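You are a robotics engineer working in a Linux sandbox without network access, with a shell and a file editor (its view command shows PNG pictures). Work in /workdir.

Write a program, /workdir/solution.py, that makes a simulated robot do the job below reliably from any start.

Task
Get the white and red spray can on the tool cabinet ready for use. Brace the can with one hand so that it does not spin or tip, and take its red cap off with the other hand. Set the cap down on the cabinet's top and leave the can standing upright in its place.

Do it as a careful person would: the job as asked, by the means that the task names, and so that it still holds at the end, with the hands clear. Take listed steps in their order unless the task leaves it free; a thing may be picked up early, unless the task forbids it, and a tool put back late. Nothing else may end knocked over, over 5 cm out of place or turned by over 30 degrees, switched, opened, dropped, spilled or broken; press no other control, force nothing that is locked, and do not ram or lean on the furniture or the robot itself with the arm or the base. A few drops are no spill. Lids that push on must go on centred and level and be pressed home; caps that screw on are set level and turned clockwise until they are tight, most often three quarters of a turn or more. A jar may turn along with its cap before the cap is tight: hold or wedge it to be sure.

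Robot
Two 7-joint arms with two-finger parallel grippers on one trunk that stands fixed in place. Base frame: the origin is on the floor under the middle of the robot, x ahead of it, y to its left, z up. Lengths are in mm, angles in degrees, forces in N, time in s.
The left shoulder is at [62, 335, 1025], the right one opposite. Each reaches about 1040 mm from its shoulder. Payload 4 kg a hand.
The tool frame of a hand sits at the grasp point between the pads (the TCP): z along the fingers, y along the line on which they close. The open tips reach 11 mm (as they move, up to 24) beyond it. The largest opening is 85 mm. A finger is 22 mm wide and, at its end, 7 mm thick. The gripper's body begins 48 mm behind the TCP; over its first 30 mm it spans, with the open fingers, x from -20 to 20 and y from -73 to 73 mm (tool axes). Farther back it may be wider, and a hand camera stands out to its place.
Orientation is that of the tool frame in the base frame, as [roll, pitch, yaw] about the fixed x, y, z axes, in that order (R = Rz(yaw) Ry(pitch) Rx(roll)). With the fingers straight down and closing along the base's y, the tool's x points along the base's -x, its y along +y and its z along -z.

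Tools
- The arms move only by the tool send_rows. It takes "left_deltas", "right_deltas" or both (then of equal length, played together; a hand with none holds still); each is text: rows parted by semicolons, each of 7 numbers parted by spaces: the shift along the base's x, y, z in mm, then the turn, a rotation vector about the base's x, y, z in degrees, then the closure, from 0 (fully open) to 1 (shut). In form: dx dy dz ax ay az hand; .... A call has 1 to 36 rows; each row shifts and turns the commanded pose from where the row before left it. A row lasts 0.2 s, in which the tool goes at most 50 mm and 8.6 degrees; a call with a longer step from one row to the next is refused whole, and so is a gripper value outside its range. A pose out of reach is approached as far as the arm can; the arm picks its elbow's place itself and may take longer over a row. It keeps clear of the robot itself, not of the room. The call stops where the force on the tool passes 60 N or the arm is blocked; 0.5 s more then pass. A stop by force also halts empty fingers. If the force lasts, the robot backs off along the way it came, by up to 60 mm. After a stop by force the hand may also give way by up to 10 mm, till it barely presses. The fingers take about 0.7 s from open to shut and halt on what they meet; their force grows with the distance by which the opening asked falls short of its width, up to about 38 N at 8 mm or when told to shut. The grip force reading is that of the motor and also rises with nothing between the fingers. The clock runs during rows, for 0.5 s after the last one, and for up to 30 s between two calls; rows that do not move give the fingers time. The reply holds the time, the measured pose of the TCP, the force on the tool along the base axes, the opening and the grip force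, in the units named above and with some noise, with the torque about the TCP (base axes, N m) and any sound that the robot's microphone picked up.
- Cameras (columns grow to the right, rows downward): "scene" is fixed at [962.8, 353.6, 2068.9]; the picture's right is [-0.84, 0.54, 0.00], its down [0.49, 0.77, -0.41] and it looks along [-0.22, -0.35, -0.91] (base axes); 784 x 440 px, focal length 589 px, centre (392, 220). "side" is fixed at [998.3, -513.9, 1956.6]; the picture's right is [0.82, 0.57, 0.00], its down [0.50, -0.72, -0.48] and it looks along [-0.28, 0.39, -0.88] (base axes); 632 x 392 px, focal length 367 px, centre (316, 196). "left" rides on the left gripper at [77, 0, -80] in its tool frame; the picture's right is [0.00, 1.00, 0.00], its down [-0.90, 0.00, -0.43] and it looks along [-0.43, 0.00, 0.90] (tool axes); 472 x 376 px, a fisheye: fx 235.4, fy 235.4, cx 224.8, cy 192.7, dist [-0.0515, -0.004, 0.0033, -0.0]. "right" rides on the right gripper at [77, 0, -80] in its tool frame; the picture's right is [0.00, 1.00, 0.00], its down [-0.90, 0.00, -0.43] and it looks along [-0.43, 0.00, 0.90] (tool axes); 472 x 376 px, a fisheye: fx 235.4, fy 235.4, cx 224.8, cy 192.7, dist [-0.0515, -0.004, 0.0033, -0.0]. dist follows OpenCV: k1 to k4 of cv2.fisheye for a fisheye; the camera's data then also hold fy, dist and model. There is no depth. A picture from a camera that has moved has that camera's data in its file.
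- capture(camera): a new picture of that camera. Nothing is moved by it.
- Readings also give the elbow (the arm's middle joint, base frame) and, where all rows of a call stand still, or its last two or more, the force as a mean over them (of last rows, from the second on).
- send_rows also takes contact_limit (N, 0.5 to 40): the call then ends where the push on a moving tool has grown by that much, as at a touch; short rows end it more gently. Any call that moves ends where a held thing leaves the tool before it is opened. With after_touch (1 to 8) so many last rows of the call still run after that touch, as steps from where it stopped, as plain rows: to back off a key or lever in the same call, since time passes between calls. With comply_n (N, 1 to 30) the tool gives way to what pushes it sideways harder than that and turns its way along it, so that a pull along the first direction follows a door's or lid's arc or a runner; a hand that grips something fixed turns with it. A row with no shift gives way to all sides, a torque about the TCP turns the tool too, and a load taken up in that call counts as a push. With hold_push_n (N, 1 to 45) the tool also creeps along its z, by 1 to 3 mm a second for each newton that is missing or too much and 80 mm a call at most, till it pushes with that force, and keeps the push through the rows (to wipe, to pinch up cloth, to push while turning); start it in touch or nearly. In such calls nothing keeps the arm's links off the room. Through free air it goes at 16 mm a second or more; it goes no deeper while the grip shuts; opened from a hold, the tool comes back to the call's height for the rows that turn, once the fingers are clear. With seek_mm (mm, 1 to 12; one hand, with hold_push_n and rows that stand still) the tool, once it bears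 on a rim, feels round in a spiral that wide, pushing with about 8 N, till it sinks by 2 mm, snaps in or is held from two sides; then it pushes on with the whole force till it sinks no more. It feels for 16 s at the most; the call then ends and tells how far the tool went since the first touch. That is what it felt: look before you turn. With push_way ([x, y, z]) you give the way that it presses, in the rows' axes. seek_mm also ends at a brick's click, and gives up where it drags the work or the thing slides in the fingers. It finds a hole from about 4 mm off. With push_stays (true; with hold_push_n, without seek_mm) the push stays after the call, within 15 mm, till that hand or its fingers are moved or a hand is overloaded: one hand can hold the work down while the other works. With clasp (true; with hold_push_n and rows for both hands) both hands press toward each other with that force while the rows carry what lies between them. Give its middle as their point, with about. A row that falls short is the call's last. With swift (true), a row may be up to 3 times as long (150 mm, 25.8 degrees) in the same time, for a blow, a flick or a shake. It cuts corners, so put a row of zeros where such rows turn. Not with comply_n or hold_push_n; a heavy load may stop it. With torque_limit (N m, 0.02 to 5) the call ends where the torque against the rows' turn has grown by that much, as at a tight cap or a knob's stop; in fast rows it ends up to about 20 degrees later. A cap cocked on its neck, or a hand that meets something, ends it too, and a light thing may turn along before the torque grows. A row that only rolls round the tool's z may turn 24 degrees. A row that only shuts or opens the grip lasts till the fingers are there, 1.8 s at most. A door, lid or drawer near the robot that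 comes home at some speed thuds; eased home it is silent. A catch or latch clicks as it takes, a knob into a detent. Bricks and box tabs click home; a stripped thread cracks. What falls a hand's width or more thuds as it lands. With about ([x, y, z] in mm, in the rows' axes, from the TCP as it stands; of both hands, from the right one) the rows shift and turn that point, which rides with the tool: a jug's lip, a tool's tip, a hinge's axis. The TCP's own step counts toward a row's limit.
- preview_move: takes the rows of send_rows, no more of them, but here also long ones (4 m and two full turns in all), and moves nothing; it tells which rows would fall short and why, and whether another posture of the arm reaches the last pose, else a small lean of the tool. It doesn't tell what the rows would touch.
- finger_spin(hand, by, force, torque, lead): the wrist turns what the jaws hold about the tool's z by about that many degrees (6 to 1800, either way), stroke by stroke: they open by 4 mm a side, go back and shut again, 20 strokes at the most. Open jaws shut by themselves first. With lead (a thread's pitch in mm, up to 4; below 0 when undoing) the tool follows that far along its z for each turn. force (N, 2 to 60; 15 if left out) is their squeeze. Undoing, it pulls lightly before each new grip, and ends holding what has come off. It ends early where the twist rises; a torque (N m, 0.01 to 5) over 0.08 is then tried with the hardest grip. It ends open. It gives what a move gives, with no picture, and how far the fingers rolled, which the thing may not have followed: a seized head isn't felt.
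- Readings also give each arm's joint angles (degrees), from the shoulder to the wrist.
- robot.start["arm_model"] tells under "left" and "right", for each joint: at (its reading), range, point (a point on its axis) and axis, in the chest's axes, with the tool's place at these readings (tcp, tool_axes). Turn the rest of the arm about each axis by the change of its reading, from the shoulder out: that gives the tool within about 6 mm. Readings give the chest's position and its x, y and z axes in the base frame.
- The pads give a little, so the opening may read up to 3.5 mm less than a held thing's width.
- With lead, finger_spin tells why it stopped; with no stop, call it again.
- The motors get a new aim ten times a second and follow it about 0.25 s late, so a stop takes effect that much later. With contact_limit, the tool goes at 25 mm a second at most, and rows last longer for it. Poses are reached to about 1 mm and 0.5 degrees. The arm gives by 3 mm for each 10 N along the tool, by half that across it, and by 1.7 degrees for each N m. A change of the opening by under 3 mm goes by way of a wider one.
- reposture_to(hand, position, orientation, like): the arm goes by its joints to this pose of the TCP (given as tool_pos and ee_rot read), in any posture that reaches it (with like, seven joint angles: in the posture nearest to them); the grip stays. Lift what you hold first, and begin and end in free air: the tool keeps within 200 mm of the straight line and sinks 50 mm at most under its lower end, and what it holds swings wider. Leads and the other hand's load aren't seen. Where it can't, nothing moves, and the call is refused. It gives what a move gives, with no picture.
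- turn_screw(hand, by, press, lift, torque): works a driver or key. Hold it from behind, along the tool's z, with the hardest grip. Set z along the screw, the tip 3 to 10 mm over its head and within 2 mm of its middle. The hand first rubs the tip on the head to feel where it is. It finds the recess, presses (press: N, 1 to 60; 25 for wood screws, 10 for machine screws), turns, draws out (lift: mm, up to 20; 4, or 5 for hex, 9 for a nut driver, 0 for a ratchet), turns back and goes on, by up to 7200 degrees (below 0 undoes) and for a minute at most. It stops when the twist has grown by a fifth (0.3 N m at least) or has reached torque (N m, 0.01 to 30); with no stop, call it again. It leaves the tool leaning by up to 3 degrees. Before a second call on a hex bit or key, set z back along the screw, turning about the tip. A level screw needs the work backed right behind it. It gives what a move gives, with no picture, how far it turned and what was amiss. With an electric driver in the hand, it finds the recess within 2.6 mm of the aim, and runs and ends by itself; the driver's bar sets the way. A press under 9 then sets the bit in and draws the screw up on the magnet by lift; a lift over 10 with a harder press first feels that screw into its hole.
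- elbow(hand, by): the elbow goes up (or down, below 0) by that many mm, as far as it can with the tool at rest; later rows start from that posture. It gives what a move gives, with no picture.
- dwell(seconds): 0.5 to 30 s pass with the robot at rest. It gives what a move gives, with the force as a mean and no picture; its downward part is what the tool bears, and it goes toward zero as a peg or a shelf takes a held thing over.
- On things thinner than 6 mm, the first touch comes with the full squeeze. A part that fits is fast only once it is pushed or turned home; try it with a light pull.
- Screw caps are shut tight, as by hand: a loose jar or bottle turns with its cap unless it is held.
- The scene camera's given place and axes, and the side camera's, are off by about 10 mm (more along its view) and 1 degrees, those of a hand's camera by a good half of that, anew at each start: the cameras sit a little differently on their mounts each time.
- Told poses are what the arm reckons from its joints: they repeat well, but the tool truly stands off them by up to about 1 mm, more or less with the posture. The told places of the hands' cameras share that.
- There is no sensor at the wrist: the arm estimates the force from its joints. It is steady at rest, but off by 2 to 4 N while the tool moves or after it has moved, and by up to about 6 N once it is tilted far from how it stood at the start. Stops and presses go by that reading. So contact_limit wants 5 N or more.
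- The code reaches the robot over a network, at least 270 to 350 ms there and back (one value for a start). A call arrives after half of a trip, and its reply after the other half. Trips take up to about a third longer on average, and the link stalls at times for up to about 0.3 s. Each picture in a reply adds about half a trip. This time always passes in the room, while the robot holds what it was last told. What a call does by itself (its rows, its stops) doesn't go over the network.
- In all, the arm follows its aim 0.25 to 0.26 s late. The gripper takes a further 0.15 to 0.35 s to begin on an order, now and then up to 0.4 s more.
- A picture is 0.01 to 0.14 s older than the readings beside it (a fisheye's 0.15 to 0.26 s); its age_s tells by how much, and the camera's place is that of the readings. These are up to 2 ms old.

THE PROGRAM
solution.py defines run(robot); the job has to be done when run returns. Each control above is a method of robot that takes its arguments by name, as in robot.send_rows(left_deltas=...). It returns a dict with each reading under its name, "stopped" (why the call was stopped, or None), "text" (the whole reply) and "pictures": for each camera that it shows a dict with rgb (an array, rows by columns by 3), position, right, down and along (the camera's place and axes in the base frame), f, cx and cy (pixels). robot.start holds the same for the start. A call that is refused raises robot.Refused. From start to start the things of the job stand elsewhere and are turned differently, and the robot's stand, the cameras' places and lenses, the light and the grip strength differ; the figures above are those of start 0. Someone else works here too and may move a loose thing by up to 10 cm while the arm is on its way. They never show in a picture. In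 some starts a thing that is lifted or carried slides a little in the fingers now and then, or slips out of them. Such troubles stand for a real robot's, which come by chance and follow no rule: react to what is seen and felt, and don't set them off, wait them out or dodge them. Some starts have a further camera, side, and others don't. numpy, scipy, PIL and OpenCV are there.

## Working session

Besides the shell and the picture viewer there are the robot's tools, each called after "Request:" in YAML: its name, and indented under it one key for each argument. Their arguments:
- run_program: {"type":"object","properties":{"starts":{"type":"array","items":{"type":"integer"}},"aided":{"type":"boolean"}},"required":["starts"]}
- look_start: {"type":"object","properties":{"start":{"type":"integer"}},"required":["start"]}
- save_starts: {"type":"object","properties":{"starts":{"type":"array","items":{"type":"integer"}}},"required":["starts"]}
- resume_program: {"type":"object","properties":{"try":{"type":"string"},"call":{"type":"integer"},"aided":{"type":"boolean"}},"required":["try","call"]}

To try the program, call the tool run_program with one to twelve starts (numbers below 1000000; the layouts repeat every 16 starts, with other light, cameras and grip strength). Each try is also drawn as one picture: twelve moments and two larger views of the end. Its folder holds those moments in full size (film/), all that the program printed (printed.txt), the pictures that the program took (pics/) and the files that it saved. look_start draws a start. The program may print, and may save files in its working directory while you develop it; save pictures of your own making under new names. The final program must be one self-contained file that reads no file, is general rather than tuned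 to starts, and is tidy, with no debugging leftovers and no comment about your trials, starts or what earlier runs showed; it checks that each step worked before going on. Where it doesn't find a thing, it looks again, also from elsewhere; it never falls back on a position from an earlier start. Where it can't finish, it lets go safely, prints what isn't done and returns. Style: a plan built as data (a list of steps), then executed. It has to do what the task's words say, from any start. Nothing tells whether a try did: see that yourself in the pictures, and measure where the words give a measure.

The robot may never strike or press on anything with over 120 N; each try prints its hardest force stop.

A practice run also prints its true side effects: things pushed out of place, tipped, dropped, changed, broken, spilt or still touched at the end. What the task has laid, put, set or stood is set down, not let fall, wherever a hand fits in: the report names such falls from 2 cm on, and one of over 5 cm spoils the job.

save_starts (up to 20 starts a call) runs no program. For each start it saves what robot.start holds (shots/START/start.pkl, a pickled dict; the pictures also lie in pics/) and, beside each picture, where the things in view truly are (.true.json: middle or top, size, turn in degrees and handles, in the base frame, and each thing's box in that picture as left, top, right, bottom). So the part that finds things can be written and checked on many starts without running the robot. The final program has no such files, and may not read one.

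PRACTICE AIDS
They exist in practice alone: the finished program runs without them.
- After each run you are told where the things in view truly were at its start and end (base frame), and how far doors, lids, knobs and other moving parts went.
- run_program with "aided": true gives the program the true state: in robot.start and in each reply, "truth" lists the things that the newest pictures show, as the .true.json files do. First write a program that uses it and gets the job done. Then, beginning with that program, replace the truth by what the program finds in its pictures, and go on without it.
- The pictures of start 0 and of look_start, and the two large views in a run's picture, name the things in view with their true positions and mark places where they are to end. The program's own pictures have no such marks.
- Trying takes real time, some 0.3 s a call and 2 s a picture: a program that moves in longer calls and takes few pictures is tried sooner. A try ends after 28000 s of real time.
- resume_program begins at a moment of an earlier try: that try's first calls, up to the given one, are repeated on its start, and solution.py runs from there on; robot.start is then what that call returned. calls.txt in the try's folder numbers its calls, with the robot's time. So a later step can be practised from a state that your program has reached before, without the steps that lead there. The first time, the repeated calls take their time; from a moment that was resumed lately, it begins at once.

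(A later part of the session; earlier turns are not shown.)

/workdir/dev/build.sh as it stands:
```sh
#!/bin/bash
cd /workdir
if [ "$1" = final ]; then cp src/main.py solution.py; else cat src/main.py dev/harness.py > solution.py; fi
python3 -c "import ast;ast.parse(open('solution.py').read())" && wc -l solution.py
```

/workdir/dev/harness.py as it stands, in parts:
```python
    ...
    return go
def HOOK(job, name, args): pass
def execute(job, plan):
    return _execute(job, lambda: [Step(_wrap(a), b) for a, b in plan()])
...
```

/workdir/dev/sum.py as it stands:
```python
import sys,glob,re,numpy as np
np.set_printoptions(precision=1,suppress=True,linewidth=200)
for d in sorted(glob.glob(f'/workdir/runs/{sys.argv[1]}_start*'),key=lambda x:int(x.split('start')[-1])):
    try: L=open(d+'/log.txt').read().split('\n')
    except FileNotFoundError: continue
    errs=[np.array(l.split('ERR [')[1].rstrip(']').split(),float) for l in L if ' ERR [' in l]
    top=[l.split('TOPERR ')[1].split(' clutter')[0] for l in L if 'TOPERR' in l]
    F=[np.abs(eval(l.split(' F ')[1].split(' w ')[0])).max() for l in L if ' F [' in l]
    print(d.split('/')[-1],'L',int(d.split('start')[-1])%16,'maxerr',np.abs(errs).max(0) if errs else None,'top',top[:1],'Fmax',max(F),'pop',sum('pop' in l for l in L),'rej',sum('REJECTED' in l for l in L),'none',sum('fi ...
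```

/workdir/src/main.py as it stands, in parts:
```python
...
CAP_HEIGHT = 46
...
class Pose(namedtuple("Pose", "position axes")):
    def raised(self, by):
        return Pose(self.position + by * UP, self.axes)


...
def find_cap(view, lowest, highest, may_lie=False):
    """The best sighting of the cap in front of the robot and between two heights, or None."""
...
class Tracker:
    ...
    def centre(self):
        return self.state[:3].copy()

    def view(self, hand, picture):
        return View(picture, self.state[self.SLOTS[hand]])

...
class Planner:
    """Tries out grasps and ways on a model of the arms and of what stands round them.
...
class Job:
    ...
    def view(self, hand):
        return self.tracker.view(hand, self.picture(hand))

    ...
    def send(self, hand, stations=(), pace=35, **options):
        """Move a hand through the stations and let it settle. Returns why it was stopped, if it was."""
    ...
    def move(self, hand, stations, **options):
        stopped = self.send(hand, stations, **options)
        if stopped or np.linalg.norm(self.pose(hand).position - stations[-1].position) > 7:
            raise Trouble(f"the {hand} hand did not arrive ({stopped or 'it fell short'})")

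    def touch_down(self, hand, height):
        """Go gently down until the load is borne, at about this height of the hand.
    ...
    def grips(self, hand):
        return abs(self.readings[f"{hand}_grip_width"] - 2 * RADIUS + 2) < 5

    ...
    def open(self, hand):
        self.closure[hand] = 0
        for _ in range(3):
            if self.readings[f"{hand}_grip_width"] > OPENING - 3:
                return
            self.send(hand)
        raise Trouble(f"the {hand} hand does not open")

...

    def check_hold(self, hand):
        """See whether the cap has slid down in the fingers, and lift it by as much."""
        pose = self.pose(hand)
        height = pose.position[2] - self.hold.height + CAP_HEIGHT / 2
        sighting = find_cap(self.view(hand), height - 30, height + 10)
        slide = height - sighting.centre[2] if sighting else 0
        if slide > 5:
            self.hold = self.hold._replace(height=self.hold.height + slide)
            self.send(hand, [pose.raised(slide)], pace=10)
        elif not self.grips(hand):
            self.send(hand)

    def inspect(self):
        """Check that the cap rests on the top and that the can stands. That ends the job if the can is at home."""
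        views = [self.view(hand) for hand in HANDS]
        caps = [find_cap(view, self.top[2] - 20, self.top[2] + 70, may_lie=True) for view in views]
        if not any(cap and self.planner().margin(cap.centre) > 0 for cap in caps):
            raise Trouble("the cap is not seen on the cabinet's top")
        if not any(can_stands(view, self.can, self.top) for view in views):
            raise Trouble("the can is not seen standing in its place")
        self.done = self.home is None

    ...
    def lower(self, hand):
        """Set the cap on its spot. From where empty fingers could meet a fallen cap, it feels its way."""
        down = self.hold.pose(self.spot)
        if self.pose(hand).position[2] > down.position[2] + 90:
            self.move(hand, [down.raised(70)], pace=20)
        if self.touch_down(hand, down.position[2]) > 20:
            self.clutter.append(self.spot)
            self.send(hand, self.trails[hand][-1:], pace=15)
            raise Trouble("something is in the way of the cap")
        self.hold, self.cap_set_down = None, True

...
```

Request:
run_program:
  starts: [47,48,49,50,51,52]
  aided: true

```text
start 47: the program ran to its end; ended at 94 s after 40 calls; force stops 0; side effects: none; picture: runs/012_start47/film.png
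truly, at the start (base frame, mm): penetrating oil can middle [798.0, 155.0, 1041.0], turned -123.0 degrees; tool cabinet top top [967.0, 20.0, 960.0], turned -90.0 degrees
truly, at the end (base frame, mm): penetrating oil can middle [799.0, 154.0, 1041.0], turned -123.0 degrees; tool cabinet top top [967.0, 20.0, 960.0], turned -90.0 degrees; lid middle [902.0, 15.0, 983.0], turned -108.0 degrees
truly, parts that move: top tool cabinet drawer slides from 0 (shut) to 375 (open) mm: 0 at the start, 0 to 0 on the way, 0 at the end; second tool cabinet drawer slides from 0 (shut) to 375 (open) mm: 0 at the start, 0 to 0 on the way, 0 at the end; third tool cabinet drawer slides from 0 (shut) to 375 (open) mm: 0 at the start, 0 to 0 on the way, 0 at the end; fourth tool cabinet drawer slides from 0 (shut) to 375 (open) mm: 0 at the start, 0 to 0 on the way, 0 at the end
Done: the cap rests on the cabinet's top and the can stands in its place.
notes []

start 48: the program ran to its end; ended at 97 s after 40 calls; force stops 0; side effects: none; picture: runs/012_start48/film.png
truly, at the start (base frame, mm): penetrating oil can middle [920.0, 46.0, 1041.0], turned 141.0 degrees; tool cabinet top top [917.0, 20.0, 960.0], turned -90.0 degrees
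truly, at the end (base frame, mm): penetrating oil can middle [918.0, 48.0, 1041.0], turned 142.0 degrees; tool cabinet top top [917.0, 20.0, 960.0], turned -90.0 degrees; lid middle [957.0, 183.0, 983.0], turned 156.0 degrees
truly, parts that move: top tool cabinet drawer slides from 0 (shut) to 375 (open) mm: 0 at the start, 0 to 0 on the way, 0 at the end; second tool cabinet drawer slides from 0 (shut) to 375 (open) mm: 0 at the start, 0 to 0 on the way, 0 at the end; third tool cabinet drawer slides from 0 (shut) to 375 (open) mm: 0 at the start, 0 to 0 on the way, 0 at the end; fourth tool cabinet drawer slides from 0 (shut) to 375 (open) mm: 0 at the start, 0 to 0 on the way, 0 at the end
Done: the cap rests on the cabinet's top and the can stands in its place.
notes []

start 49: the program ran to its end; ended at 93 s after 40 calls; force stops 0; side effects: none; picture: runs/012_start49/film.png
truly, at the start (base frame, mm): penetrating oil can middle [780.0, 206.0, 1041.0], turned -15.0 degrees; tool cabinet top top [867.0, 20.0, 960.0], turned -90.0 degrees
truly, at the end (base frame, mm): penetrating oil can middle [780.0, 206.0, 1041.0], turned -16.0 degrees; tool cabinet top top [867.0, 20.0, 960.0], turned -90.0 degrees; lid middle [818.0, 46.0, 983.0], turned -16.0 degrees
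truly, parts that move: top tool cabinet drawer slides from 0 (shut) to 375 (open) mm: 0 at the start, 0 to 0 on the way, 0 at the end; second tool cabinet drawer slides from 0 (shut) to 375 (open) mm: 0 at the start, 0 to 0 on the way, 0 at the end
Done: the cap rests on the cabinet's top and the can stands in its place.
notes []

start 50: the program ran to its end; ended at 97 s after 40 calls; force stops 0; side effects: none; picture: runs/012_start50/film.png
truly, at the start (base frame, mm): penetrating oil can middle [857.0, 112.0, 1041.0], turned -34.0 degrees; tool cabinet top top [917.0, 70.0, 960.0], turned -90.0 degrees
truly, at the end (base frame, mm): penetrating oil can middle [857.0, 112.0, 1041.0], turned -34.0 degrees; tool cabinet top top [917.0, 70.0, 960.0], turned -90.0 degrees; lid middle [860.0, 253.0, 983.0], turned -34.0 degrees
truly, parts that move: top tool cabinet drawer slides from 0 (shut) to 375 (open) mm: 0 at the start, 0 to 0 on the way, 0 at the end; second tool cabinet drawer slides from 0 (shut) to 375 (open) mm: 0 at the start, 0 to 0 on the way, 0 at the end; third tool cabinet drawer slides from 0 (shut) to 375 (open) mm: 0 at the start, 0 to 0 on the way, 0 at the end
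Done: the cap rests on the cabinet's top and the can stands in its place.
notes []

start 51: the program ran to its end; ended at 97 s after 41 calls; force stops 0; side effects: none; picture: runs/012_start51/film.png
truly, at the start (base frame, mm): penetrating oil can middle [913.0, 202.0, 1041.0], turned -163.0 degrees; tool cabinet top top [967.0, 70.0, 960.0], turned -90.0 degrees
truly, at the end (base frame, mm): penetrating oil can middle [913.0, 204.0, 1041.0], turned -164.0 degrees; tool cabinet top top [967.0, 70.0, 960.0], turned -90.0 degrees; lid middle [871.0, 63.0, 983.0], turned -171.0 degrees
truly, parts that move: top tool cabinet drawer slides from 0 (shut) to 375 (open) mm: 0 at the start, 0 to 0 on the way, 0 at the end; second tool cabinet drawer slides from 0 (shut) to 375 (open) mm: 0 at the start, 0 to 0 on the way, 0 at the end; third tool cabinet drawer slides from 0 (shut) to 375 (open) mm: 0 at the start, 0 to 0 on the way, 0 at the end; fourth tool cabinet drawer slides from 0 (shut) to 375 (open) mm: 0 at the start, 0 to 0 on the way, 0 at the end
Done: the cap rests on the cabinet's top and the can stands in its place.
notes []

start 52: the program ran to its end; ended at 148 s after 66 calls; force stops 0; side effects: none; picture: runs/012_start52/film.png
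truly, at the start (base frame, mm): penetrating oil can middle [767.0, 255.0, 1041.0], turned 25.0 degrees; tool cabinet top top [917.0, 20.0, 960.0], turned -90.0 degrees
truly, at the end (base frame, mm): penetrating oil can middle [768.0, 254.0, 1041.0], turned 24.0 degrees; tool cabinet top top [917.0, 20.0, 960.0], turned -90.0 degrees; lid middle [830.0, 118.0, 983.0], turned 32.0 degrees
truly, parts that move: top tool cabinet drawer slides from 0 (shut) to 375 (open) mm: 0 at the start, 0 to 0 on the way, 0 at the end; second tool cabinet drawer slides from 0 (shut) to 375 (open) mm: 0 at the start, 0 to 0 on the way, 0 at the end; third tool cabinet drawer slides from 0 (shut) to 375 (open) mm: 0 at the start, 0 to 0 on the way, 0 at the end; fourth tool cabinet drawer slides from 0 (shut) to 375 (open) mm: 0 at the start, 0 to 0 on the way, 0 at the end
Trouble: the cap has slipped out of the fingers.
Done: the cap rests on the cabinet's top and the can stands in its place.
notes []
```

```bash
cd /workdir && python3 dev/sum.py 012; cut -c1-260 runs/012_start52/log.txt | sed -n '45,200p'
```

```text
012_start47 L 15 maxerr [0.8 1.1 0.6] top ['[-8.2 -0.8 -0.6]'] Fmax 3.9 pop 1 rej 0 none 0 [] []
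012_start48 L 0 maxerr [2.1 1.9 1.6] top ['[ -1.8 -11.4   0.1]'] Fmax 3.0 pop 1 rej 0 none 1 [] []
012_start49 L 1 maxerr [1.5 0.5 0.5] top ['[-3.   2.2 -0.4]'] Fmax 3.8 pop 1 rej 0 none 0 [] []
012_start50 L 2 maxerr [0.4 0.7 1.6] top ['[-12.4  -5.7   1.6]'] Fmax 4.5 pop 1 rej 0 none 0 [] []
012_start51 L 3 maxerr [6.2 1.9 5.1] top ['[-12.2 -11.9   5.1]'] Fmax 3.9 pop 1 rej 0 none 0 [] []
012_start52 L 4 maxerr [1.4 1.6 0.9] top ['[-5.4 -2.6  0. ]'] Fmax 3.9 pop 1 rej 0 none 1 ['TROUBLE the cap has slipped out of the fingers'] ["and): the held thing left the tool; the commanded pose is now the measured one']"]
watch right
   #19 capture right
      find_cap Sighting(centre=array([ 770.9,  256.1, 1111.5]), axis=array([0., 0., 1.]), share=np.float64(0.989247311827957))
   est [ 768.1  253.9 1112.6] doubt 1.5 ERR [ 1.1 -1.1 -0.4]
reach Grasp(hand='right', heading=27, pitch=1, height=69, short=4) (0, 0)
   #20 send_rows right t=48.4 [ 764.9  251.7 1027.7] F [-1.8, -3.6, -2.1] w 85.1 0.1 q [ 28  69 -42  66 -20 -51  53] el [ 407 -153 1183]  
watch left
   #21 capture left
      find_cap Sighting(centre=array([ 770.8,  253.5, 1107.5]), axis=array([0., 0., 1.]), share=np.float64(0.8367346938775511))
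   est [ 768.2  253.9 1112.5] doubt 1.5 ERR [ 1.2 -1.1 -0.5]
close right
   #22 send_rows right t=50.7 [ 764.5  251.9 1028.2] F [-2.0, -3.0, -1.5] w 65.5 31.1 q [ 28  68 -42  66 -20 -51  53] el [ 407 -153 1183]  
      TRUTH pene [ 768.  254. 1041.] tilt 0 yaw 24.0
      TRUTH lid [ 768.  254. 1113.] tilt 0 yaw 24.0
reach Grasp(hand='left', heading=-3, pitch=50, height=158, short=0) (50, 70)
   #23 send_rows left t=52.5 [ 718.4  256.1 1187.2] F [0.4, -0.7, 0.9] w 85.1 0.0 q [ 9 21  3 68  2 51 -5] el [ 208  311 1418]  
      TRUTH pene [ 768.  253. 1041.] tilt 0 yaw 24.0
      TRUTH lid [ 768.  253. 1113.] tilt 0 yaw 24.0
watch left
   #24 capture left
      find_cap Sighting(centre=array([ 770.4,  252. , 1109.4]), axis=array([0., 0., 1.]), share=np.float64(0.8444444444444444))
   est [ 769.4  252.5 1112.3] doubt 1.6 ERR [ 1.4 -0.5 -0.7]
reach Grasp(hand='left', heading=-3, pitch=50, height=158, short=0) (0, 0)
   #25 send_rows left t=57.9 [ 768.8  252.4 1117.5] F [-0.8, 0.8, 0.3] w 85.1 0.1 q [ 9 29  3 69  2 43 -5] el [ 260  304 1394]  
close left
   #26 send_rows left t=59.5 [ 768.7  252.7 1117.6] F [-1.3, -0.2, 0.7] w 65.5 29.0 q [ 9 29  3 69  2 43 -5] el [ 260  304 1394]  
pull Grasp(hand='left', heading=-3, pitch=50, height=158, short=0)
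   #27 send_rows left t=63.9 [ 768.8  253.2 1162.3] F [-0.3, 0.5, 0.7] w 65.5 29.2 q [ 9 28  2 61  2 51 -5] el [ 258  305 1395]  ['heard: pop']
      TRUTH pene [ 768.  254. 1041.] tilt 0 yaw 24.0
      TRUTH lid [ 769.  254. 1158.] tilt 0 yaw 24.0
open right
   #28 send_rows right t=65.5 [ 764.6  251.7 1028. ] F [-2.0, -3.9, -2.3] w 84.7 0.0 q [ 28  68 -42  66 -20 -51  53] el [ 407 -153 1183]  
withdraw right
   #29 send_rows right t=67.9 [ 694.3  215.3 1027.8] F [-2.5, -2.1, -2.2] w 84.7 0.0 q [ 26  63 -43  85 -20 -65  48] el [ 399 -175 1221]  
   #30 send_rows right t=72.7 [ 575.7 -128.4 1270.3] F [-2.3, -1.8, -0.9] w 84.7 0.1 q [ -2   7  -6  78 -38  61  54] el [ 109 -337 1443]  
      TRUTH lid [ 769.  253. 1157.] tilt 0 yaw 24.0
check_hold left
   #31 capture left
      find_cap None
   hold Grasp(hand='left', heading=-3, pitch=50, height=28.0, short=0)
carry left
   #32 send_rows left t=76.0 [ 828.   112.  1161.4] F [-0.2, -0.1, 0.6] w 65.5 29.4 q [ 22  46   6  30   6  66 -17] el [ 342  224 1318]  
      TRUTH lid [ 828.  113. 1157.] tilt 0 yaw 24.0
      TRUTH tape [ 953. -200.  993.] tilt 1 yaw -90.0
lower left
   #33 send_rows left t=78.8 [ 828.2  112.  1057.8] F [-0.4, -0.4, 0.9] w 55.3 0.0 q [ 23  44   7  52   8  46 -20] el [ 332  221 1327] STOP stopped in row 8 (left hand): the held thing left the tool; the commanded pose is now the measured one ['heard: thud', '
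      TRUTH lid [829. 118. 983.] tilt 0 yaw 32.0
TROUBLE the cap has slipped out of the fingers
open right
withdraw right
open left
   #34 send_rows left t=80.6 [ 828.2  111.9 1057.7] F [-0.1, 0.1, 0.8] w 85.1 0.0 q [ 23  44   7  52   8  46 -20] el [ 332  221 1327]  
withdraw left
   #35 send_rows left t=83.4 [ 829.2  112.  1164.4] F [-1.1, -0.3, 0.2] w 85.1 0.1 q [ 21  46   6  28   6  67 -16] el [ 345  224 1316]  
   #36 send_rows left t=86.2 [ 659.2  269.7 1270.8] F [0.0, -0.2, 0.4] w 85.1 0.0 q [ 4  7  0 77 -7 46  8] el [ 114  332 1442]  
   #37 capture scene
      find_cap Sighting(centre=array([844.5, 107.8, 940.4]), axis=array([0., 0., 1.]), share=np.float64(0.7619047619047619))
man_lookout left [844.5 107.8 940.4]
   #38 reposture_to left t=89.0 [ 639.1  205.5 1270.8] F [-1.0, 0.3, -0.2] w 85.1 0.0 q [  0   7  -4  78 -21  49  29] el [ 113  336 1442]  
man_lookout right [844.5 107.8 940.4]
   #39 reposture_to right t=90.3 [ 592.8 -142.4 1270.1] F [-2.2, -0.5, -1.8] w 84.7 0.1 q [ -2   7  -6  78 -36  59  50] el [ 113 -337 1442]  
sight left [844.5 107.8 940.4] -40
   #40 send_rows left t=92.9 [ 639.4  205.5 1270.5] F [-0.1, -0.8, 2.0] w 85.1 0.0 q [  3   7  -1  78 -22  49 -10] el [ 113  333 1442]  
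   #41 capture left
      find_cap Sighting(centre=array([831.5, 115.1, 976. ]), axis=array([0., 0., 1.]), share=np.float64(0.8317757009345794))
sight left [844.5 107.8 940.4] 40
   #42 send_rows left t=97.6 [ 639.4  205.4 1270.2] F [-1.1, -0.5, 1.5] w 85.1 0.1 q [ -4   8  -9  78 -20  49  68] el [ 114  339 1442]  
   #43 capture left
      find_cap Sighting(centre=array([832.3, 117.3, 980.4]), axis=array([0., 0., 1.]), share=np.float64(0.9259259259259259))
sight left [844.5 107.8 940.4] 0
   #44 send_rows left t=101.3 [ 639.3  205.6 1270.5] F [-0.4, 0.0, 2.1] w 85.1 0.1 q [ -1   7  -5  78 -21  49  29] el [ 113  336 1442]  
   #45 capture left
      find_cap Sighting(centre=array([831.1, 116.2, 979.5]), axis=array([0., 0., 1.]), share=np.float64(0.8773584905660378))
sight right [844.5 107.8 940.4] -40
   #46 send_rows right t=104.7 [ 591.9 -141.9 1270.1] F [-2.5, -2.1, -1.0] w 84.7 0.2 q [  0   7  -4  78 -36  58  90] el [ 111 -336 1442]  
   #47 capture right
      find_cap Sighting(centre=array([835.5, 124.3, 974.6]), axis=array([0., 0., 1.]), share=np.float64(1.0))
sight right [844.5 107.8 940.4] 40
   #48 send_rows right t=109.7 [ 591.8 -142.2 1271. ] F [-1.8, -1.9, -1.8] w 84.7 0.0 q [  4   7   2  78 -37  59  10] el [ 111 -332 1443]  
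   #49 capture right
      find_cap Sighting(centre=array([835.4, 124.7, 972.9]), axis=array([0., 0., 1.]), share=np.float64(0.9850746268656716))
sight right [844.5 107.8 940.4] 0
   #50 send_rows right t=113.2 [ 592.6 -142.3 1270.9] F [-2.0, -2.2, -1.0] w 84.7 0.0 q [  2   7  -2  78 -36  59  50] el [ 112 -334 1442]  
   #51 capture right
      find_cap Sighting(centre=array([836.5, 125.4, 971.9]), axis=array([0., 0., 1.]), share=np.float64(0.978494623655914))
draw_map
   est [828.8 117.3 983.6] doubt 1.6 ERR [-0.2 -0.7  0.6]
   top [911.6  17.4 960. ] TOPERR [-5.4 -2.6  0. ] clutter [array([ 945.8, -204.7,  960. ]), array([ 947.1, -200.4,  960. ])] cams [ -2.5   2.7 -10.1   3.5   1.6  -2.4]
reach Grasp(hand='right', heading=30, pitch=35, height=28.0, short=0) (50, 170) False
   #52 send_rows right t=117.5 [ 784.9   92.2 1158.1] F [-1.8, -1.0, -0.7] w 84.7 0.0 q [ 35  40  11  52 -13  33   7] el [ 287 -180 1346]  
reach Grasp(hand='right', heading=30, pitch=35, height=28.0, short=0) (50, 70) False
   #53 send_rows right t=119.3 [ 785.2   91.6 1058.6] F [-1.1, -2.3, -1.1] w 84.7 0.0 q [ 33  43   7  65 -14  17  10] el [ 302 -177 1333]  
watch right
   #54 capture right
      find_cap Sighting(centre=array([828.8, 117.4, 979.4]), axis=array([0., 0., 1.]), share=np.float64(0.8387096774193549))
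   est [828.1 117.  983.9] doubt 1.4 ERR [-0.9 -1.   0.9]
reach Grasp(hand='right', heading=30, pitch=35, height=28.0, short=0) (0, 0) False
   #55 send_rows right t=125.3 [828.3 116.9 988.4] F [-1.7, -1.7, -0.4] w 84.7 0.1 q [ 32  54   6  56 -14  15  10] el [ 350 -152 1273]  
close right
   #56 send_rows right t=127.1 [828.3 116.9 988.8] F [-1.0, -1.7, 0.2] w 65.5 30.7 q [ 33  54   7  56 -14  15   9] el [ 348 -149 1273]  
lift Grasp(hand='right', heading=30, pitch=35, height=28.0, short=0)
   #57 send_rows right t=128.9 [ 828.3  117.1 1013.3] F [-1.6, -2.8, -0.7] w 65.5 30.6 q [ 33  52   8  54 -14  19   8] el [ 342 -150 1280]  
      TRUTH lid [ 829.  118. 1007.] tilt 0 yaw 32.0
check_hold right
   #58 capture right
      find_cap Sighting(centre=array([ 831.2,  116.7, 1002.3]), axis=array([0., 0., 1.]), share=np.float64(0.7127659574468085))
   #59 send_rows right t=130.8 [ 828.3  116.9 1019.2] F [-0.2, -2.9, -0.7] w 65.5 30.8 q [ 34  52   8  54 -14  20   8] el [ 341 -151 1282]  
      TRUTH lid [ 829.  118. 1013.] tilt 0 yaw 32.0
   hold Grasp(hand='right', heading=30, pitch=35, height=np.float64(33.964468114480724), short=0)
carry right
   #60 send_rows right t=132.3 [ 829.5  116.8 1019.1] F [0.1, -3.4, -0.5] w 65.5 30.6 q [ 33  52   8  54 -14  20   8] el [ 342 -151 1281]  
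      TRUTH lid [ 830.  118. 1013.] tilt 0 yaw 32.0
lower right
   #61 send_rows right t=138.5 [829.1 116.9 988.8] F [-1.7, -3.7, -0.3] w 65.5 30.5 q [ 33  54   7  56 -14  16   9] el [ 348 -149 1272] STOP stopped in row 27 (right hand): the force on the tool changed by as much as was asked; the commanded pose now lies on t
      TRUTH lid [830. 118. 983.] tilt 0 yaw 32.0
open right
   #62 send_rows right t=140.1 [829.1 116.9 988.7] F [-2.0, -3.4, -0.6] w 85.1 0.1 q [ 33  54   7  56 -14  16   9] el [ 348 -149 1272]  
withdraw right
   #63 send_rows right t=143.9 [ 829.2  116.8 1169.4] F [-1.0, -1.7, -1.7] w 85.1 0.0 q [ 33  51  11  29 -12  45   4] el [ 338 -158 1290]  
   #64 send_rows right t=147.3 [ 592.6 -141.4 1269.4] F [-2.0, -1.2, -0.3] w 85.1 0.0 q [ -3   7  -7  78 -35  58  50] el [ 112 -338 1442]  
inspect
   #65 capture left
   #66 capture right
      find_cap Sighting(centre=array([831.4, 115.7, 980.8]), axis=array([0., 0., 1.]), share=np.float64(0.8691588785046729))
      find_cap Sighting(centre=array([837. , 123.8, 972.8]), axis=array([0., 0., 1.]), share=np.float64(0.9473684210526315))
```

View /workdir/runs/012_start52/film.png

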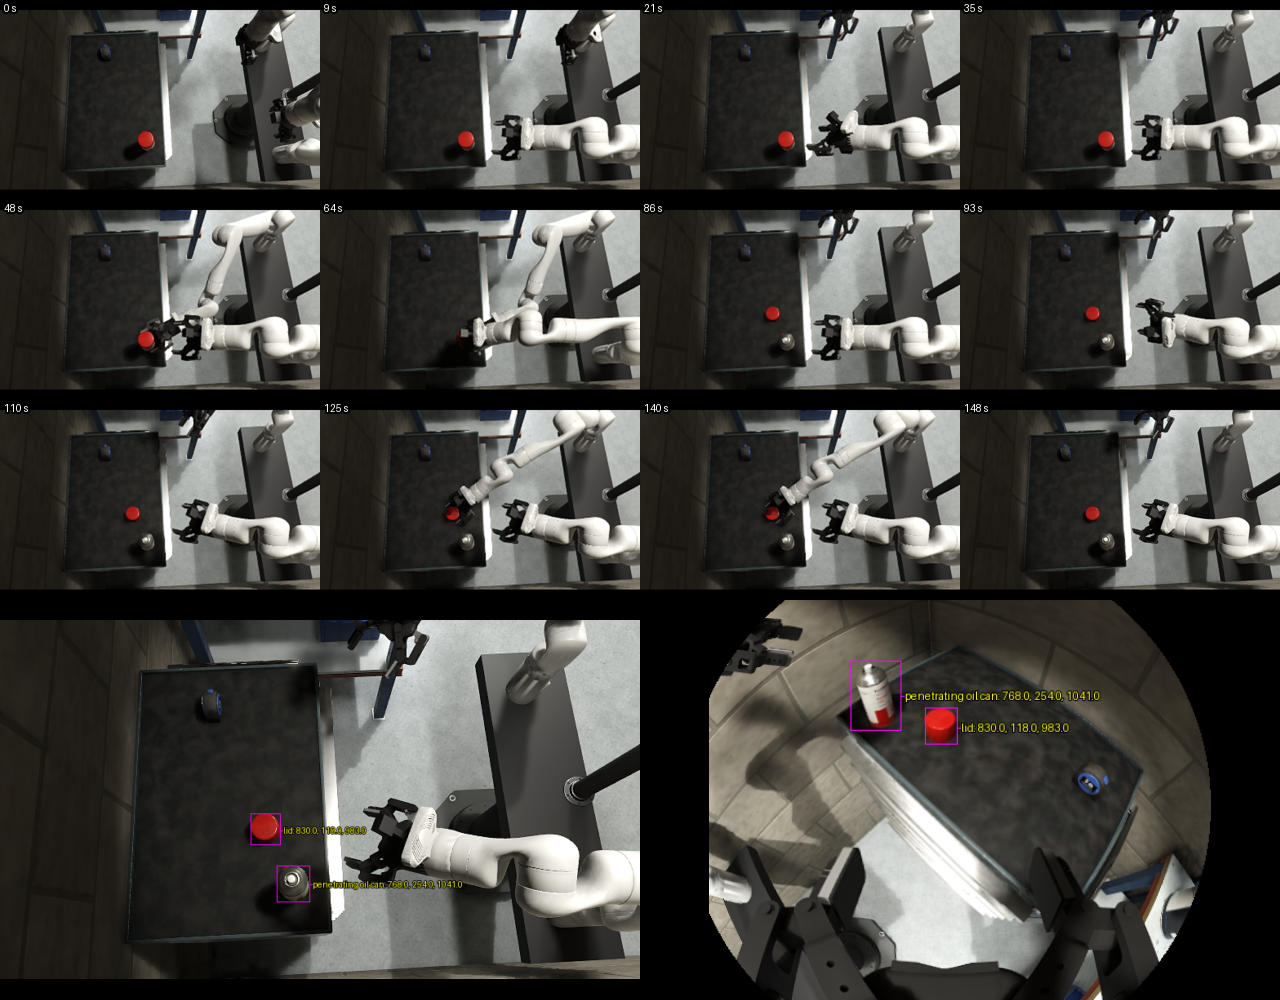

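```bash
cd /workdir && cut -c1-230 runs/012_start51/log.txt | sed -n '1,85p' | sed 's/ q \[.*el \[[^]]*\]//'; for s in 47 48 49 50 51 52; do grep -A3 check_hold runs/012_start$s/log.txt | cut -c1-200 | grep -v capture; grep -A1 '^close' runs/012_start$s/log.txt | grep -o ' w [0-9.]* [0-9.]*' | tr '\n' ' '; echo; done
```

```text
      TRUTH pene [ 913.  202. 1041.] tilt 0 yaw -163.0
      TRUTH tool [967.  70. 960.] tilt None yaw -90.0
   #1 capture scene
      find_cap Sighting(centre=array([ 915.7,  193.2, 1104. ]), axis=array([0., 0., 1.]), share=np.float64(0.9387755102040817))
man_lookout left [ 915.7  193.2 1104. ]
   #2 reposture_to left t=8.3 [ 656.1  254.2 1270.4] F [1.3, -0.9, -1.2] w 85.2 0.0  
      TRUTH lid [ 913.  202. 1113.] tilt 0 yaw -163.0
man_lookout right [ 915.7  193.2 1104. ]
   #3 reposture_to right t=13.6 [ 589.9 -139.7 1270.2] F [0.3, -1.4, 0.7] w 85.2 0.1  
sight left [ 915.7  193.2 1104. ] -40
   #4 send_rows left t=16.2 [ 656.   253.7 1270.6] F [1.8, -2.0, 2.1] w 85.2 0.1  
   #5 capture left
      find_cap Sighting(centre=array([ 919.3,  197.6, 1096.6]), axis=array([0., 0., 1.]), share=np.float64(0.956989247311828))
sight left [ 915.7  193.2 1104. ] 40
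   #6 send_rows left t=20.7 [ 655.8  254.2 1270.5] F [1.3, -1.7, 2.6] w 85.2 0.1  
   #7 capture left
      find_cap Sighting(centre=array([ 924.8,  208.8, 1105.1]), axis=array([0., 0., 1.]), share=np.float64(0.967391304347826))
sight left [ 915.7  193.2 1104. ] 0
   #8 send_rows left t=23.8 [ 656.   254.3 1270.7] F [1.2, -1.6, -0.2] w 85.2 0.1  
   #9 capture left
      find_cap Sighting(centre=array([ 924.6,  198.6, 1104.8]), axis=array([0., 0., 1.]), share=np.float64(0.9591836734693877))
sight right [ 915.7  193.2 1104. ] -40
   #10 send_rows right t=26.9 [ 589.6 -139.6 1270.9] F [-1.0, -1.5, -0.1] w 85.2 0.0  
   #11 capture right
      find_cap Sighting(centre=array([ 913.3,  208.9, 1108.5]), axis=array([0., 0., 1.]), share=np.float64(0.967741935483871))
sight right [ 915.7  193.2 1104. ] 40
   #12 send_rows right t=31.4 [ 589.3 -139.6 1270.4] F [1.9, -0.4, -0.3] w 85.2 0.0  
   #13 capture right
      find_cap Sighting(centre=array([ 912.1,  209. , 1105.2]), axis=array([0., 0., 1.]), share=np.float64(1.0))
sight right [ 915.7  193.2 1104. ] 0
   #14 send_rows right t=34.6 [ 589.8 -139.4 1271. ] F [0.8, -0.2, -0.2] w 85.2 0.0  
   #15 capture right
      find_cap Sighting(centre=array([ 909.8,  204.5, 1115.7]), axis=array([0., 0., 1.]), share=np.float64(0.9139784946236559))
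draw_map
   est [ 906.8  202.1 1118.1] doubt 2.2 ERR [-6.2  0.1  5.1]
   top [954.8  58.1 965.1] TOPERR [-12.2 -11.9   5.1] clutter [array([1054. ,  -87.6,  965.1]), array([1059.7,  -89.9,  965.1])] cams [ 4.2 -2.1 -3.   0.9  0.6 -5.9]
reach Grasp(hand='right', heading=24, pitch=1, height=69, short=4) (130, 100)
   #16 send_rows right t=39.3 [ 784.2  147.3 1133.8] F [1.3, -1.9, 2.2] w 85.2 0.0  
      TRUTH tape [1066.  -95.  993.] tilt 1 yaw -90.0
watch right
   #17 capture right
      find_cap Sighting(centre=array([ 911.5,  200.9, 1112.2]), axis=array([0., 0., 1.]), share=np.float64(0.9565217391304348))
   est [ 908.3  201.7 1116.5] doubt 2.1 ERR [-4.7 -0.3  3.5]
reach Grasp(hand='right', heading=24, pitch=1, height=69, short=4) (80, 0)
   #18 send_rows right t=41.8 [ 831.6  168.  1032.3] F [3.1, 0.3, 2.7] w 85.2 0.1  
watch right
   #19 capture right
      find_cap Sighting(centre=array([ 913.9,  203.9, 1115.2]), axis=array([0., 0., 1.]), share=np.float64(0.9891304347826086))
   est [ 908.9  201.9 1116.3] doubt 1.9 ERR [-4.1 -0.1  3.3]
reach Grasp(hand='right', heading=24, pitch=1, height=69, short=4) (0, 0)
   #20 send_rows right t=46.9 [ 904.5  199.8 1032.7] F [1.5, -0.4, 2.3] w 85.2 0.1  
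watch left
   #21 capture left
      find_cap Sighting(centre=array([ 922.9,  199.4, 1102.8]), axis=array([0., 0., 1.]), share=np.float64(0.9285714285714286))
   est [ 909.   201.9 1116.3] doubt 1.9 ERR [-4.  -0.1  3.3]
close right
   #22 send_rows right t=49.1 [ 904.5  199.7 1032.4] F [0.7, -0.8, 2.8] w 65.7 24.2  
      TRUTH pene [ 913.  203. 1041.] tilt 0 yaw -162.0
      TRUTH lid [ 913.  203. 1113.] tilt 0 yaw -162.0
reach Grasp(hand='left', heading=-6, pitch=40, height=158, short=0) (50, 70)
   #23 send_rows left t=51.8 [ 859.6  206.8 1191. ] F [0.9, -1.0, 0.6] w 85.2 0.0  
watch left
   #24 capture left
      find_cap Sighting(centre=array([ 919.9,  200.2, 1100. ]), axis=array([0., 0., 1.]), share=np.float64(0.9795918367346939))
   est [ 911.8  201.1 1116. ] doubt 2.0 ERR [-1.2 -1.9  3. ]
reach Grasp(hand='left', heading=-6, pitch=40, height=158, short=0) (0, 0)
   #25 send_rows left t=57.2 [ 911.6  202.  1121.1] F [-1.3, -2.1, 3.9] w 85.2 0.1  
close left
   #26 send_rows left t=58.8 [ 911.5  202.4 1121.6] F [-0.7, -1.2, 3.3] w 66.0 24.1  
pull Grasp(hand='left', heading=-6, pitch=40, height=158, short=0)
   #27 send_rows left t=63.2 [ 911.7  201.7 1165.4] F [2.8, -2.0, 1.6] w 66.0 24.3  ['heard: pop']
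      TRUTH lid [ 913.  202. 1157.] tilt 0 yaw -162.0
open right
   #28 send_rows right t=64.8 [ 904.8  199.8 1032.6] F [1.8, -0.9, 2.3] w 85.2 0.1  
      TRUTH pene [ 913.  204. 1041.] tilt 0 yaw -164.0
withdraw right
   #29 send_rows right t=67.1 [ 830.8  167.5 1033. ] F [1.9, 0.9, 1.9] w 85.2 0.2  
   #30 send_rows right t=71.4 [ 588.8 -140.6 1271.6] F [0.8, -1.0, 0.9] w 85.2 0.0  
check_hold left
   #31 capture left
      find_cap Sighting(centre=array([ 914.4,  198.7, 1149.4]), axis=array([0., 0., 1.]), share=np.float64(0.6702127659574468))
   #32 send_rows left t=73.5 [ 911.6  202.  1176.9] F [1.8, -0.5, 1.0] w 66.0 24.5  
      TRUTH lid [ 913.  202. 1168.] tilt 0 yaw -162.0
   hold Grasp(hand='left', heading=-6, pitch=40, height=np.float64(39.30482009506022), short=0)
carry left
check_hold left
      find_cap Sighting(centre=array([ 799.9,  157. , 1156.5]), axis=array([0., 0., 1.]), share=np.float64(0.6354166666666666))
   hold Grasp(hand='left', heading=-36, pitch=35, height=28.0, short=0)
 w 65.2 21.4  w 65.5 20.5 
check_hold left
      find_cap None
   hold Grasp(hand='left', heading=-36, pitch=30, height=28.0, short=0)
 w 65.5 32.0  w 65.5 31.2 
check_hold left
      find_cap Sighting(centre=array([ 777.8,  206.8, 1156.1]), axis=array([0., 0., 1.]), share=np.float64(0.6923076923076923))
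   hold Grasp(hand='left', heading=-27, pitch=35, height=28.0, short=0)
 w 65.6 27.9  w 64.8 24.7 
check_hold left
      find_cap Sighting(centre=array([ 858.4,  110.2, 1154.7]), axis=array([0., 0., 1.]), share=np.float64(0.7473684210526316))
   hold Grasp(hand='left', heading=-45, pitch=35, height=28.0, short=0)
 w 65.5 33.3  w 64.8 28.9 
check_hold left
      find_cap Sighting(centre=array([ 914.4,  198.7, 1149.4]), axis=array([0., 0., 1.]), share=np.float64(0.6702127659574468))
   #32 send_rows left t=73.5 [ 911.6  202.  1176.9] F [1.8, -0.5, 1.0] w 66.0 24.5 q [11 50  6 26 -2 55 -3] el [ 376  274 1297]  
 w 65.7 24.2  w 66.0 24.1 
check_hold left
      find_cap None
   hold Grasp(hand='left', heading=-3, pitch=50, height=28.0, short=0)
--
check_hold right
      find_cap Sighting(centre=array([ 831.2,  116.7, 1002.3]), axis=array([0., 0., 1.]), share=np.float64(0.7127659574468085))
   #59 send_rows right t=130.8 [ 828.3  116.9 1019.2] F [-0.2, -2.9, -0.7] w 65.5 30.8 q [ 34  52   8  54 -14  20   8] el [ 341 -151 1282]  
 w 65.5 31.1  w 65.5 29.0  w 65.5 30.7 
```

```bash
cd /workdir && python3 - <<'E'
import re
s=open('src/main.py').read()
old=s[s.index("    def check_hold(self, hand):"):s.index("    def inspect(self):")]
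new='''    def check_hold(self, hand):
        """See whether the cap has slid down in the fingers, and lift it by as much, so that it clears the nozzle."""
        pose = self.pose(hand)
        height = pose.position[2] - self.hold.height + CAP_HEIGHT / 2
        sighting = find_cap(self.view(hand), height - 30, height + 10)
        slide = height - sighting.centre[2] if sighting else 0
        if slide > 7 or not self.grips(hand):
            self.send(hand, [pose.raised(max(slide, 0))], pace=10)

'''
s=s.replace(old,new)
s=s.replace("if self.touch_down(hand, down.position[2]) > 20:","if self.touch_down(hand, down.position[2]) > 30:")
open('src/main.py','w').write(s)
h=open('dev/harness.py').read()
h=h.replace("def HOOK(job, name, args): pass\n","")
open('dev/harness.py','w').write(h)
open('dev/hook.py','w').write("def HOOK(job, name, args): pass\n")
open('dev/build.sh','w').write('''#!/bin/bash
cd /workdir
if [ "$1" = final ]; then cp src/main.py solution.py; else cat src/main.py dev/harness.py ${1:-dev/hook.py} > solution.py; fi
python3 -c "import ast;ast.parse(open('solution.py').read())" && wc -l solution.py
''')
E
cat > dev/hook1.py <<'E'
_S = {}
def _layout(job):
    if 'L' not in _S:
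        c = [t for t in job.robot.start['truth'] if t['name'].startswith('pene')][0]['centre']
        _S['L'] = {(920, 46): 0, (780, 206): 1, (857, 112): 2, (913, 202): 3, (767, 255): 4, (798, 155): 15}.get((round(c[0]), round(c[1])))
    return _S['L']
def _once(k):
    if k in _S: return False
    _S[k] = 1; return True
_unc = Planner.uncapping
def HOOK(job, name, args):
    L = _layout(job)
    if L == 1 and name == 'reach' and _once('a'):       # can believed elsewhere
        job.tracker.state[:2] += [30, -55]; job.can = job.can + [30, -55, 0]
    if L == 15 and name == 'watch':                      # small disagreement at the second station
        _S['n'] = _S.get('n', 0) + 1
        if _S['n'] == 3: job.tracker.state[:2] += [20, 20]
    if L == 2 and name == 'lower' and _once('c'):        # let it fall on its side
        h = args[0]; p = job.pose(h)
        ax = Rotation.from_rotvec(np.radians(85) * p.axes[:, 2]).as_matrix() @ p.axes
        job.move(h, [Pose(p.position, ax)]); job.move(h, [Pose(np.r_[p.position[:2], job.top[2] + 85], ax)])
        job.closure[h] = 0; job.send(h)
    if L == 0 and name == 'draw_map':                    # force the shift
        Planner.uncapping = (lambda s, j: None) if _once('d') else _unc
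    if L == 3 and name == 'check_hold' and _once('e'):   # let it fall back on the can
        h = args[0]; job.move(h, [job.pose(h).raised(-10)]); job.closure[h] = 0; job.send(h)
E
dev/build.sh dev/hook1.py
```

```text
1025 solution.py
```

Request:
run_program:
  starts: [47,48,49,50,51]
  aided: true

```text
start 47: the program ran to its end; ended at 138 s after 64 calls; force stops 0; side effects: none; picture: runs/013_start47/film.png
truly, at the start (base frame, mm): penetrating oil can middle [798.0, 155.0, 1041.0], turned -123.0 degrees; tool cabinet top top [967.0, 20.0, 960.0], turned -90.0 degrees
truly, at the end (base frame, mm): penetrating oil can middle [798.0, 155.0, 1041.0], turned -123.0 degrees; tool cabinet top top [967.0, 20.0, 960.0], turned -90.0 degrees; lid middle [896.0, 15.0, 983.0], turned -108.0 degrees
truly, parts that move: top tool cabinet drawer slides from 0 (shut) to 375 (open) mm: 0 at the start, 0 to 0 on the way, 0 at the end; second tool cabinet drawer slides from 0 (shut) to 375 (open) mm: 0 at the start, 0 to 0 on the way, 0 at the end; third tool cabinet drawer slides from 0 (shut) to 375 (open) mm: 0 at the start, 0 to 0 on the way, 0 at the end; fourth tool cabinet drawer slides from 0 (shut) to 375 (open) mm: 0 at the start, 0 to 0 on the way, 0 at the end
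Trouble: the cap is no longer seen where it was.
Done: the cap rests on the cabinet's top and the can stands in its place.
notes ['rej', 'rej']

start 48: the program ran to its end; ended at 209 s after 94 calls; force stops 0; side effects: none; picture: runs/013_start48/film.png
truly, at the start (base frame, mm): penetrating oil can middle [920.0, 46.0, 1041.0], turned 141.0 degrees; tool cabinet top top [917.0, 20.0, 960.0], turned -90.0 degrees
truly, at the end (base frame, mm): penetrating oil can middle [921.0, 47.0, 1041.0], turned 142.0 degrees; tool cabinet top top [917.0, 20.0, 960.0], turned -90.0 degrees; lid middle [860.0, 186.0, 983.0], turned 156.0 degrees
truly, parts that move: top tool cabinet drawer slides from 0 (shut) to 375 (open) mm: 0 at the start, 0 to 0 on the way, 0 at the end; second tool cabinet drawer slides from 0 (shut) to 375 (open) mm: 0 at the start, 0 to 0 on the way, 0 at the end; third tool cabinet drawer slides from 0 (shut) to 375 (open) mm: 0 at the start, 0 to 0 on the way, 0 at the end; fourth tool cabinet drawer slides from 0 (shut) to 375 (open) mm: 0 at the start, 0 to 0 on the way, 0 at the end
Done: the cap rests on the cabinet's top and the can stands in its place.
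notes ['pene moved [-59.   0.   2.]', 'pene moved [61.  1.  3.]']

start 49: the program ran to its end; ended at 127 s after 59 calls; force stops 0; side effects: none; picture: runs/013_start49/film.png
truly, at the start (base frame, mm): penetrating oil can middle [780.0, 206.0, 1041.0], turned -15.0 degrees; tool cabinet top top [867.0, 20.0, 960.0], turned -90.0 degrees
truly, at the end (base frame, mm): penetrating oil can middle [782.0, 205.0, 1041.0], turned -16.0 degrees; tool cabinet top top [867.0, 20.0, 960.0], turned -90.0 degrees; lid middle [824.0, 42.0, 983.0], turned -16.0 degrees
truly, parts that move: top tool cabinet drawer slides from 0 (shut) to 375 (open) mm: 0 at the start, 0 to 0 on the way, 0 at the end; second tool cabinet drawer slides from 0 (shut) to 375 (open) mm: 0 at the start, 0 to 0 on the way, 0 at the end
Trouble: the cap is no longer seen where it was.
Done: the cap rests on the cabinet's top and the can stands in its place.
notes ['rej', 'rej']

start 50: the program ran to its end; ended at 156 s after 66 calls; force stops 0; side effects: none; picture: runs/013_start50/film.png
truly, at the start (base frame, mm): penetrating oil can middle [857.0, 112.0, 1041.0], turned -34.0 degrees; tool cabinet top top [917.0, 70.0, 960.0], turned -90.0 degrees
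truly, at the end (base frame, mm): penetrating oil can middle [857.0, 111.0, 1041.0], turned -34.0 degrees; tool cabinet top top [917.0, 70.0, 960.0], turned -90.0 degrees; lid middle [890.0, -27.0, 993.0], turned -65.0 degrees; tape measure middle [963.0, -150.0, 993.0], turned -90.0 degrees
truly, parts that move: top tool cabinet drawer slides from 0 (shut) to 375 (open) mm: 0 at the start, 0 to 0 on the way, 0 at the end; second tool cabinet drawer slides from 0 (shut) to 375 (open) mm: 0 at the start, 0 to 0 on the way, 0 at the end; third tool cabinet drawer slides from 0 (shut) to 375 (open) mm: 0 at the start, 0 to 0 on the way, 0 at the end; fourth tool cabinet drawer slides from 0 (shut) to 375 (open) mm: 0 at the start, 0 to 0 on the way, 0 at the end
Trouble: the cap has slipped out of the fingers.
Done: the cap rests on the cabinet's top and the can stands in its place.
notes []

start 51: the program ran to its end; ended at 164 s after 74 calls; force stops 0; side effects: none; picture: runs/013_start51/film.png
truly, at the start (base frame, mm): penetrating oil can middle [913.0, 202.0, 1041.0], turned -163.0 degrees; tool cabinet top top [967.0, 70.0, 960.0], turned -90.0 degrees
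truly, at the end (base frame, mm): penetrating oil can middle [913.0, 203.0, 1041.0], turned -162.0 degrees; tool cabinet top top [967.0, 70.0, 960.0], turned -90.0 degrees; lid middle [863.0, 59.0, 983.0], turned -153.0 degrees
truly, parts that move: top tool cabinet drawer slides from 0 (shut) to 375 (open) mm: 0 at the start, 0 to 0 on the way, 0 at the end; second tool cabinet drawer slides from 0 (shut) to 375 (open) mm: 0 at the start, 0 to 0 on the way, 0 at the end; third tool cabinet drawer slides from 0 (shut) to 375 (open) mm: 0 at the start, 0 to 0 on the way, 0 at the end; fourth tool cabinet drawer slides from 0 (shut) to 375 (open) mm: 0 at the start, 0 to 0 on the way, 0 at the end
Trouble: the cap has slipped out of the fingers.
Done: the cap rests on the cabinet's top and the can stands in its place.
notes []
```

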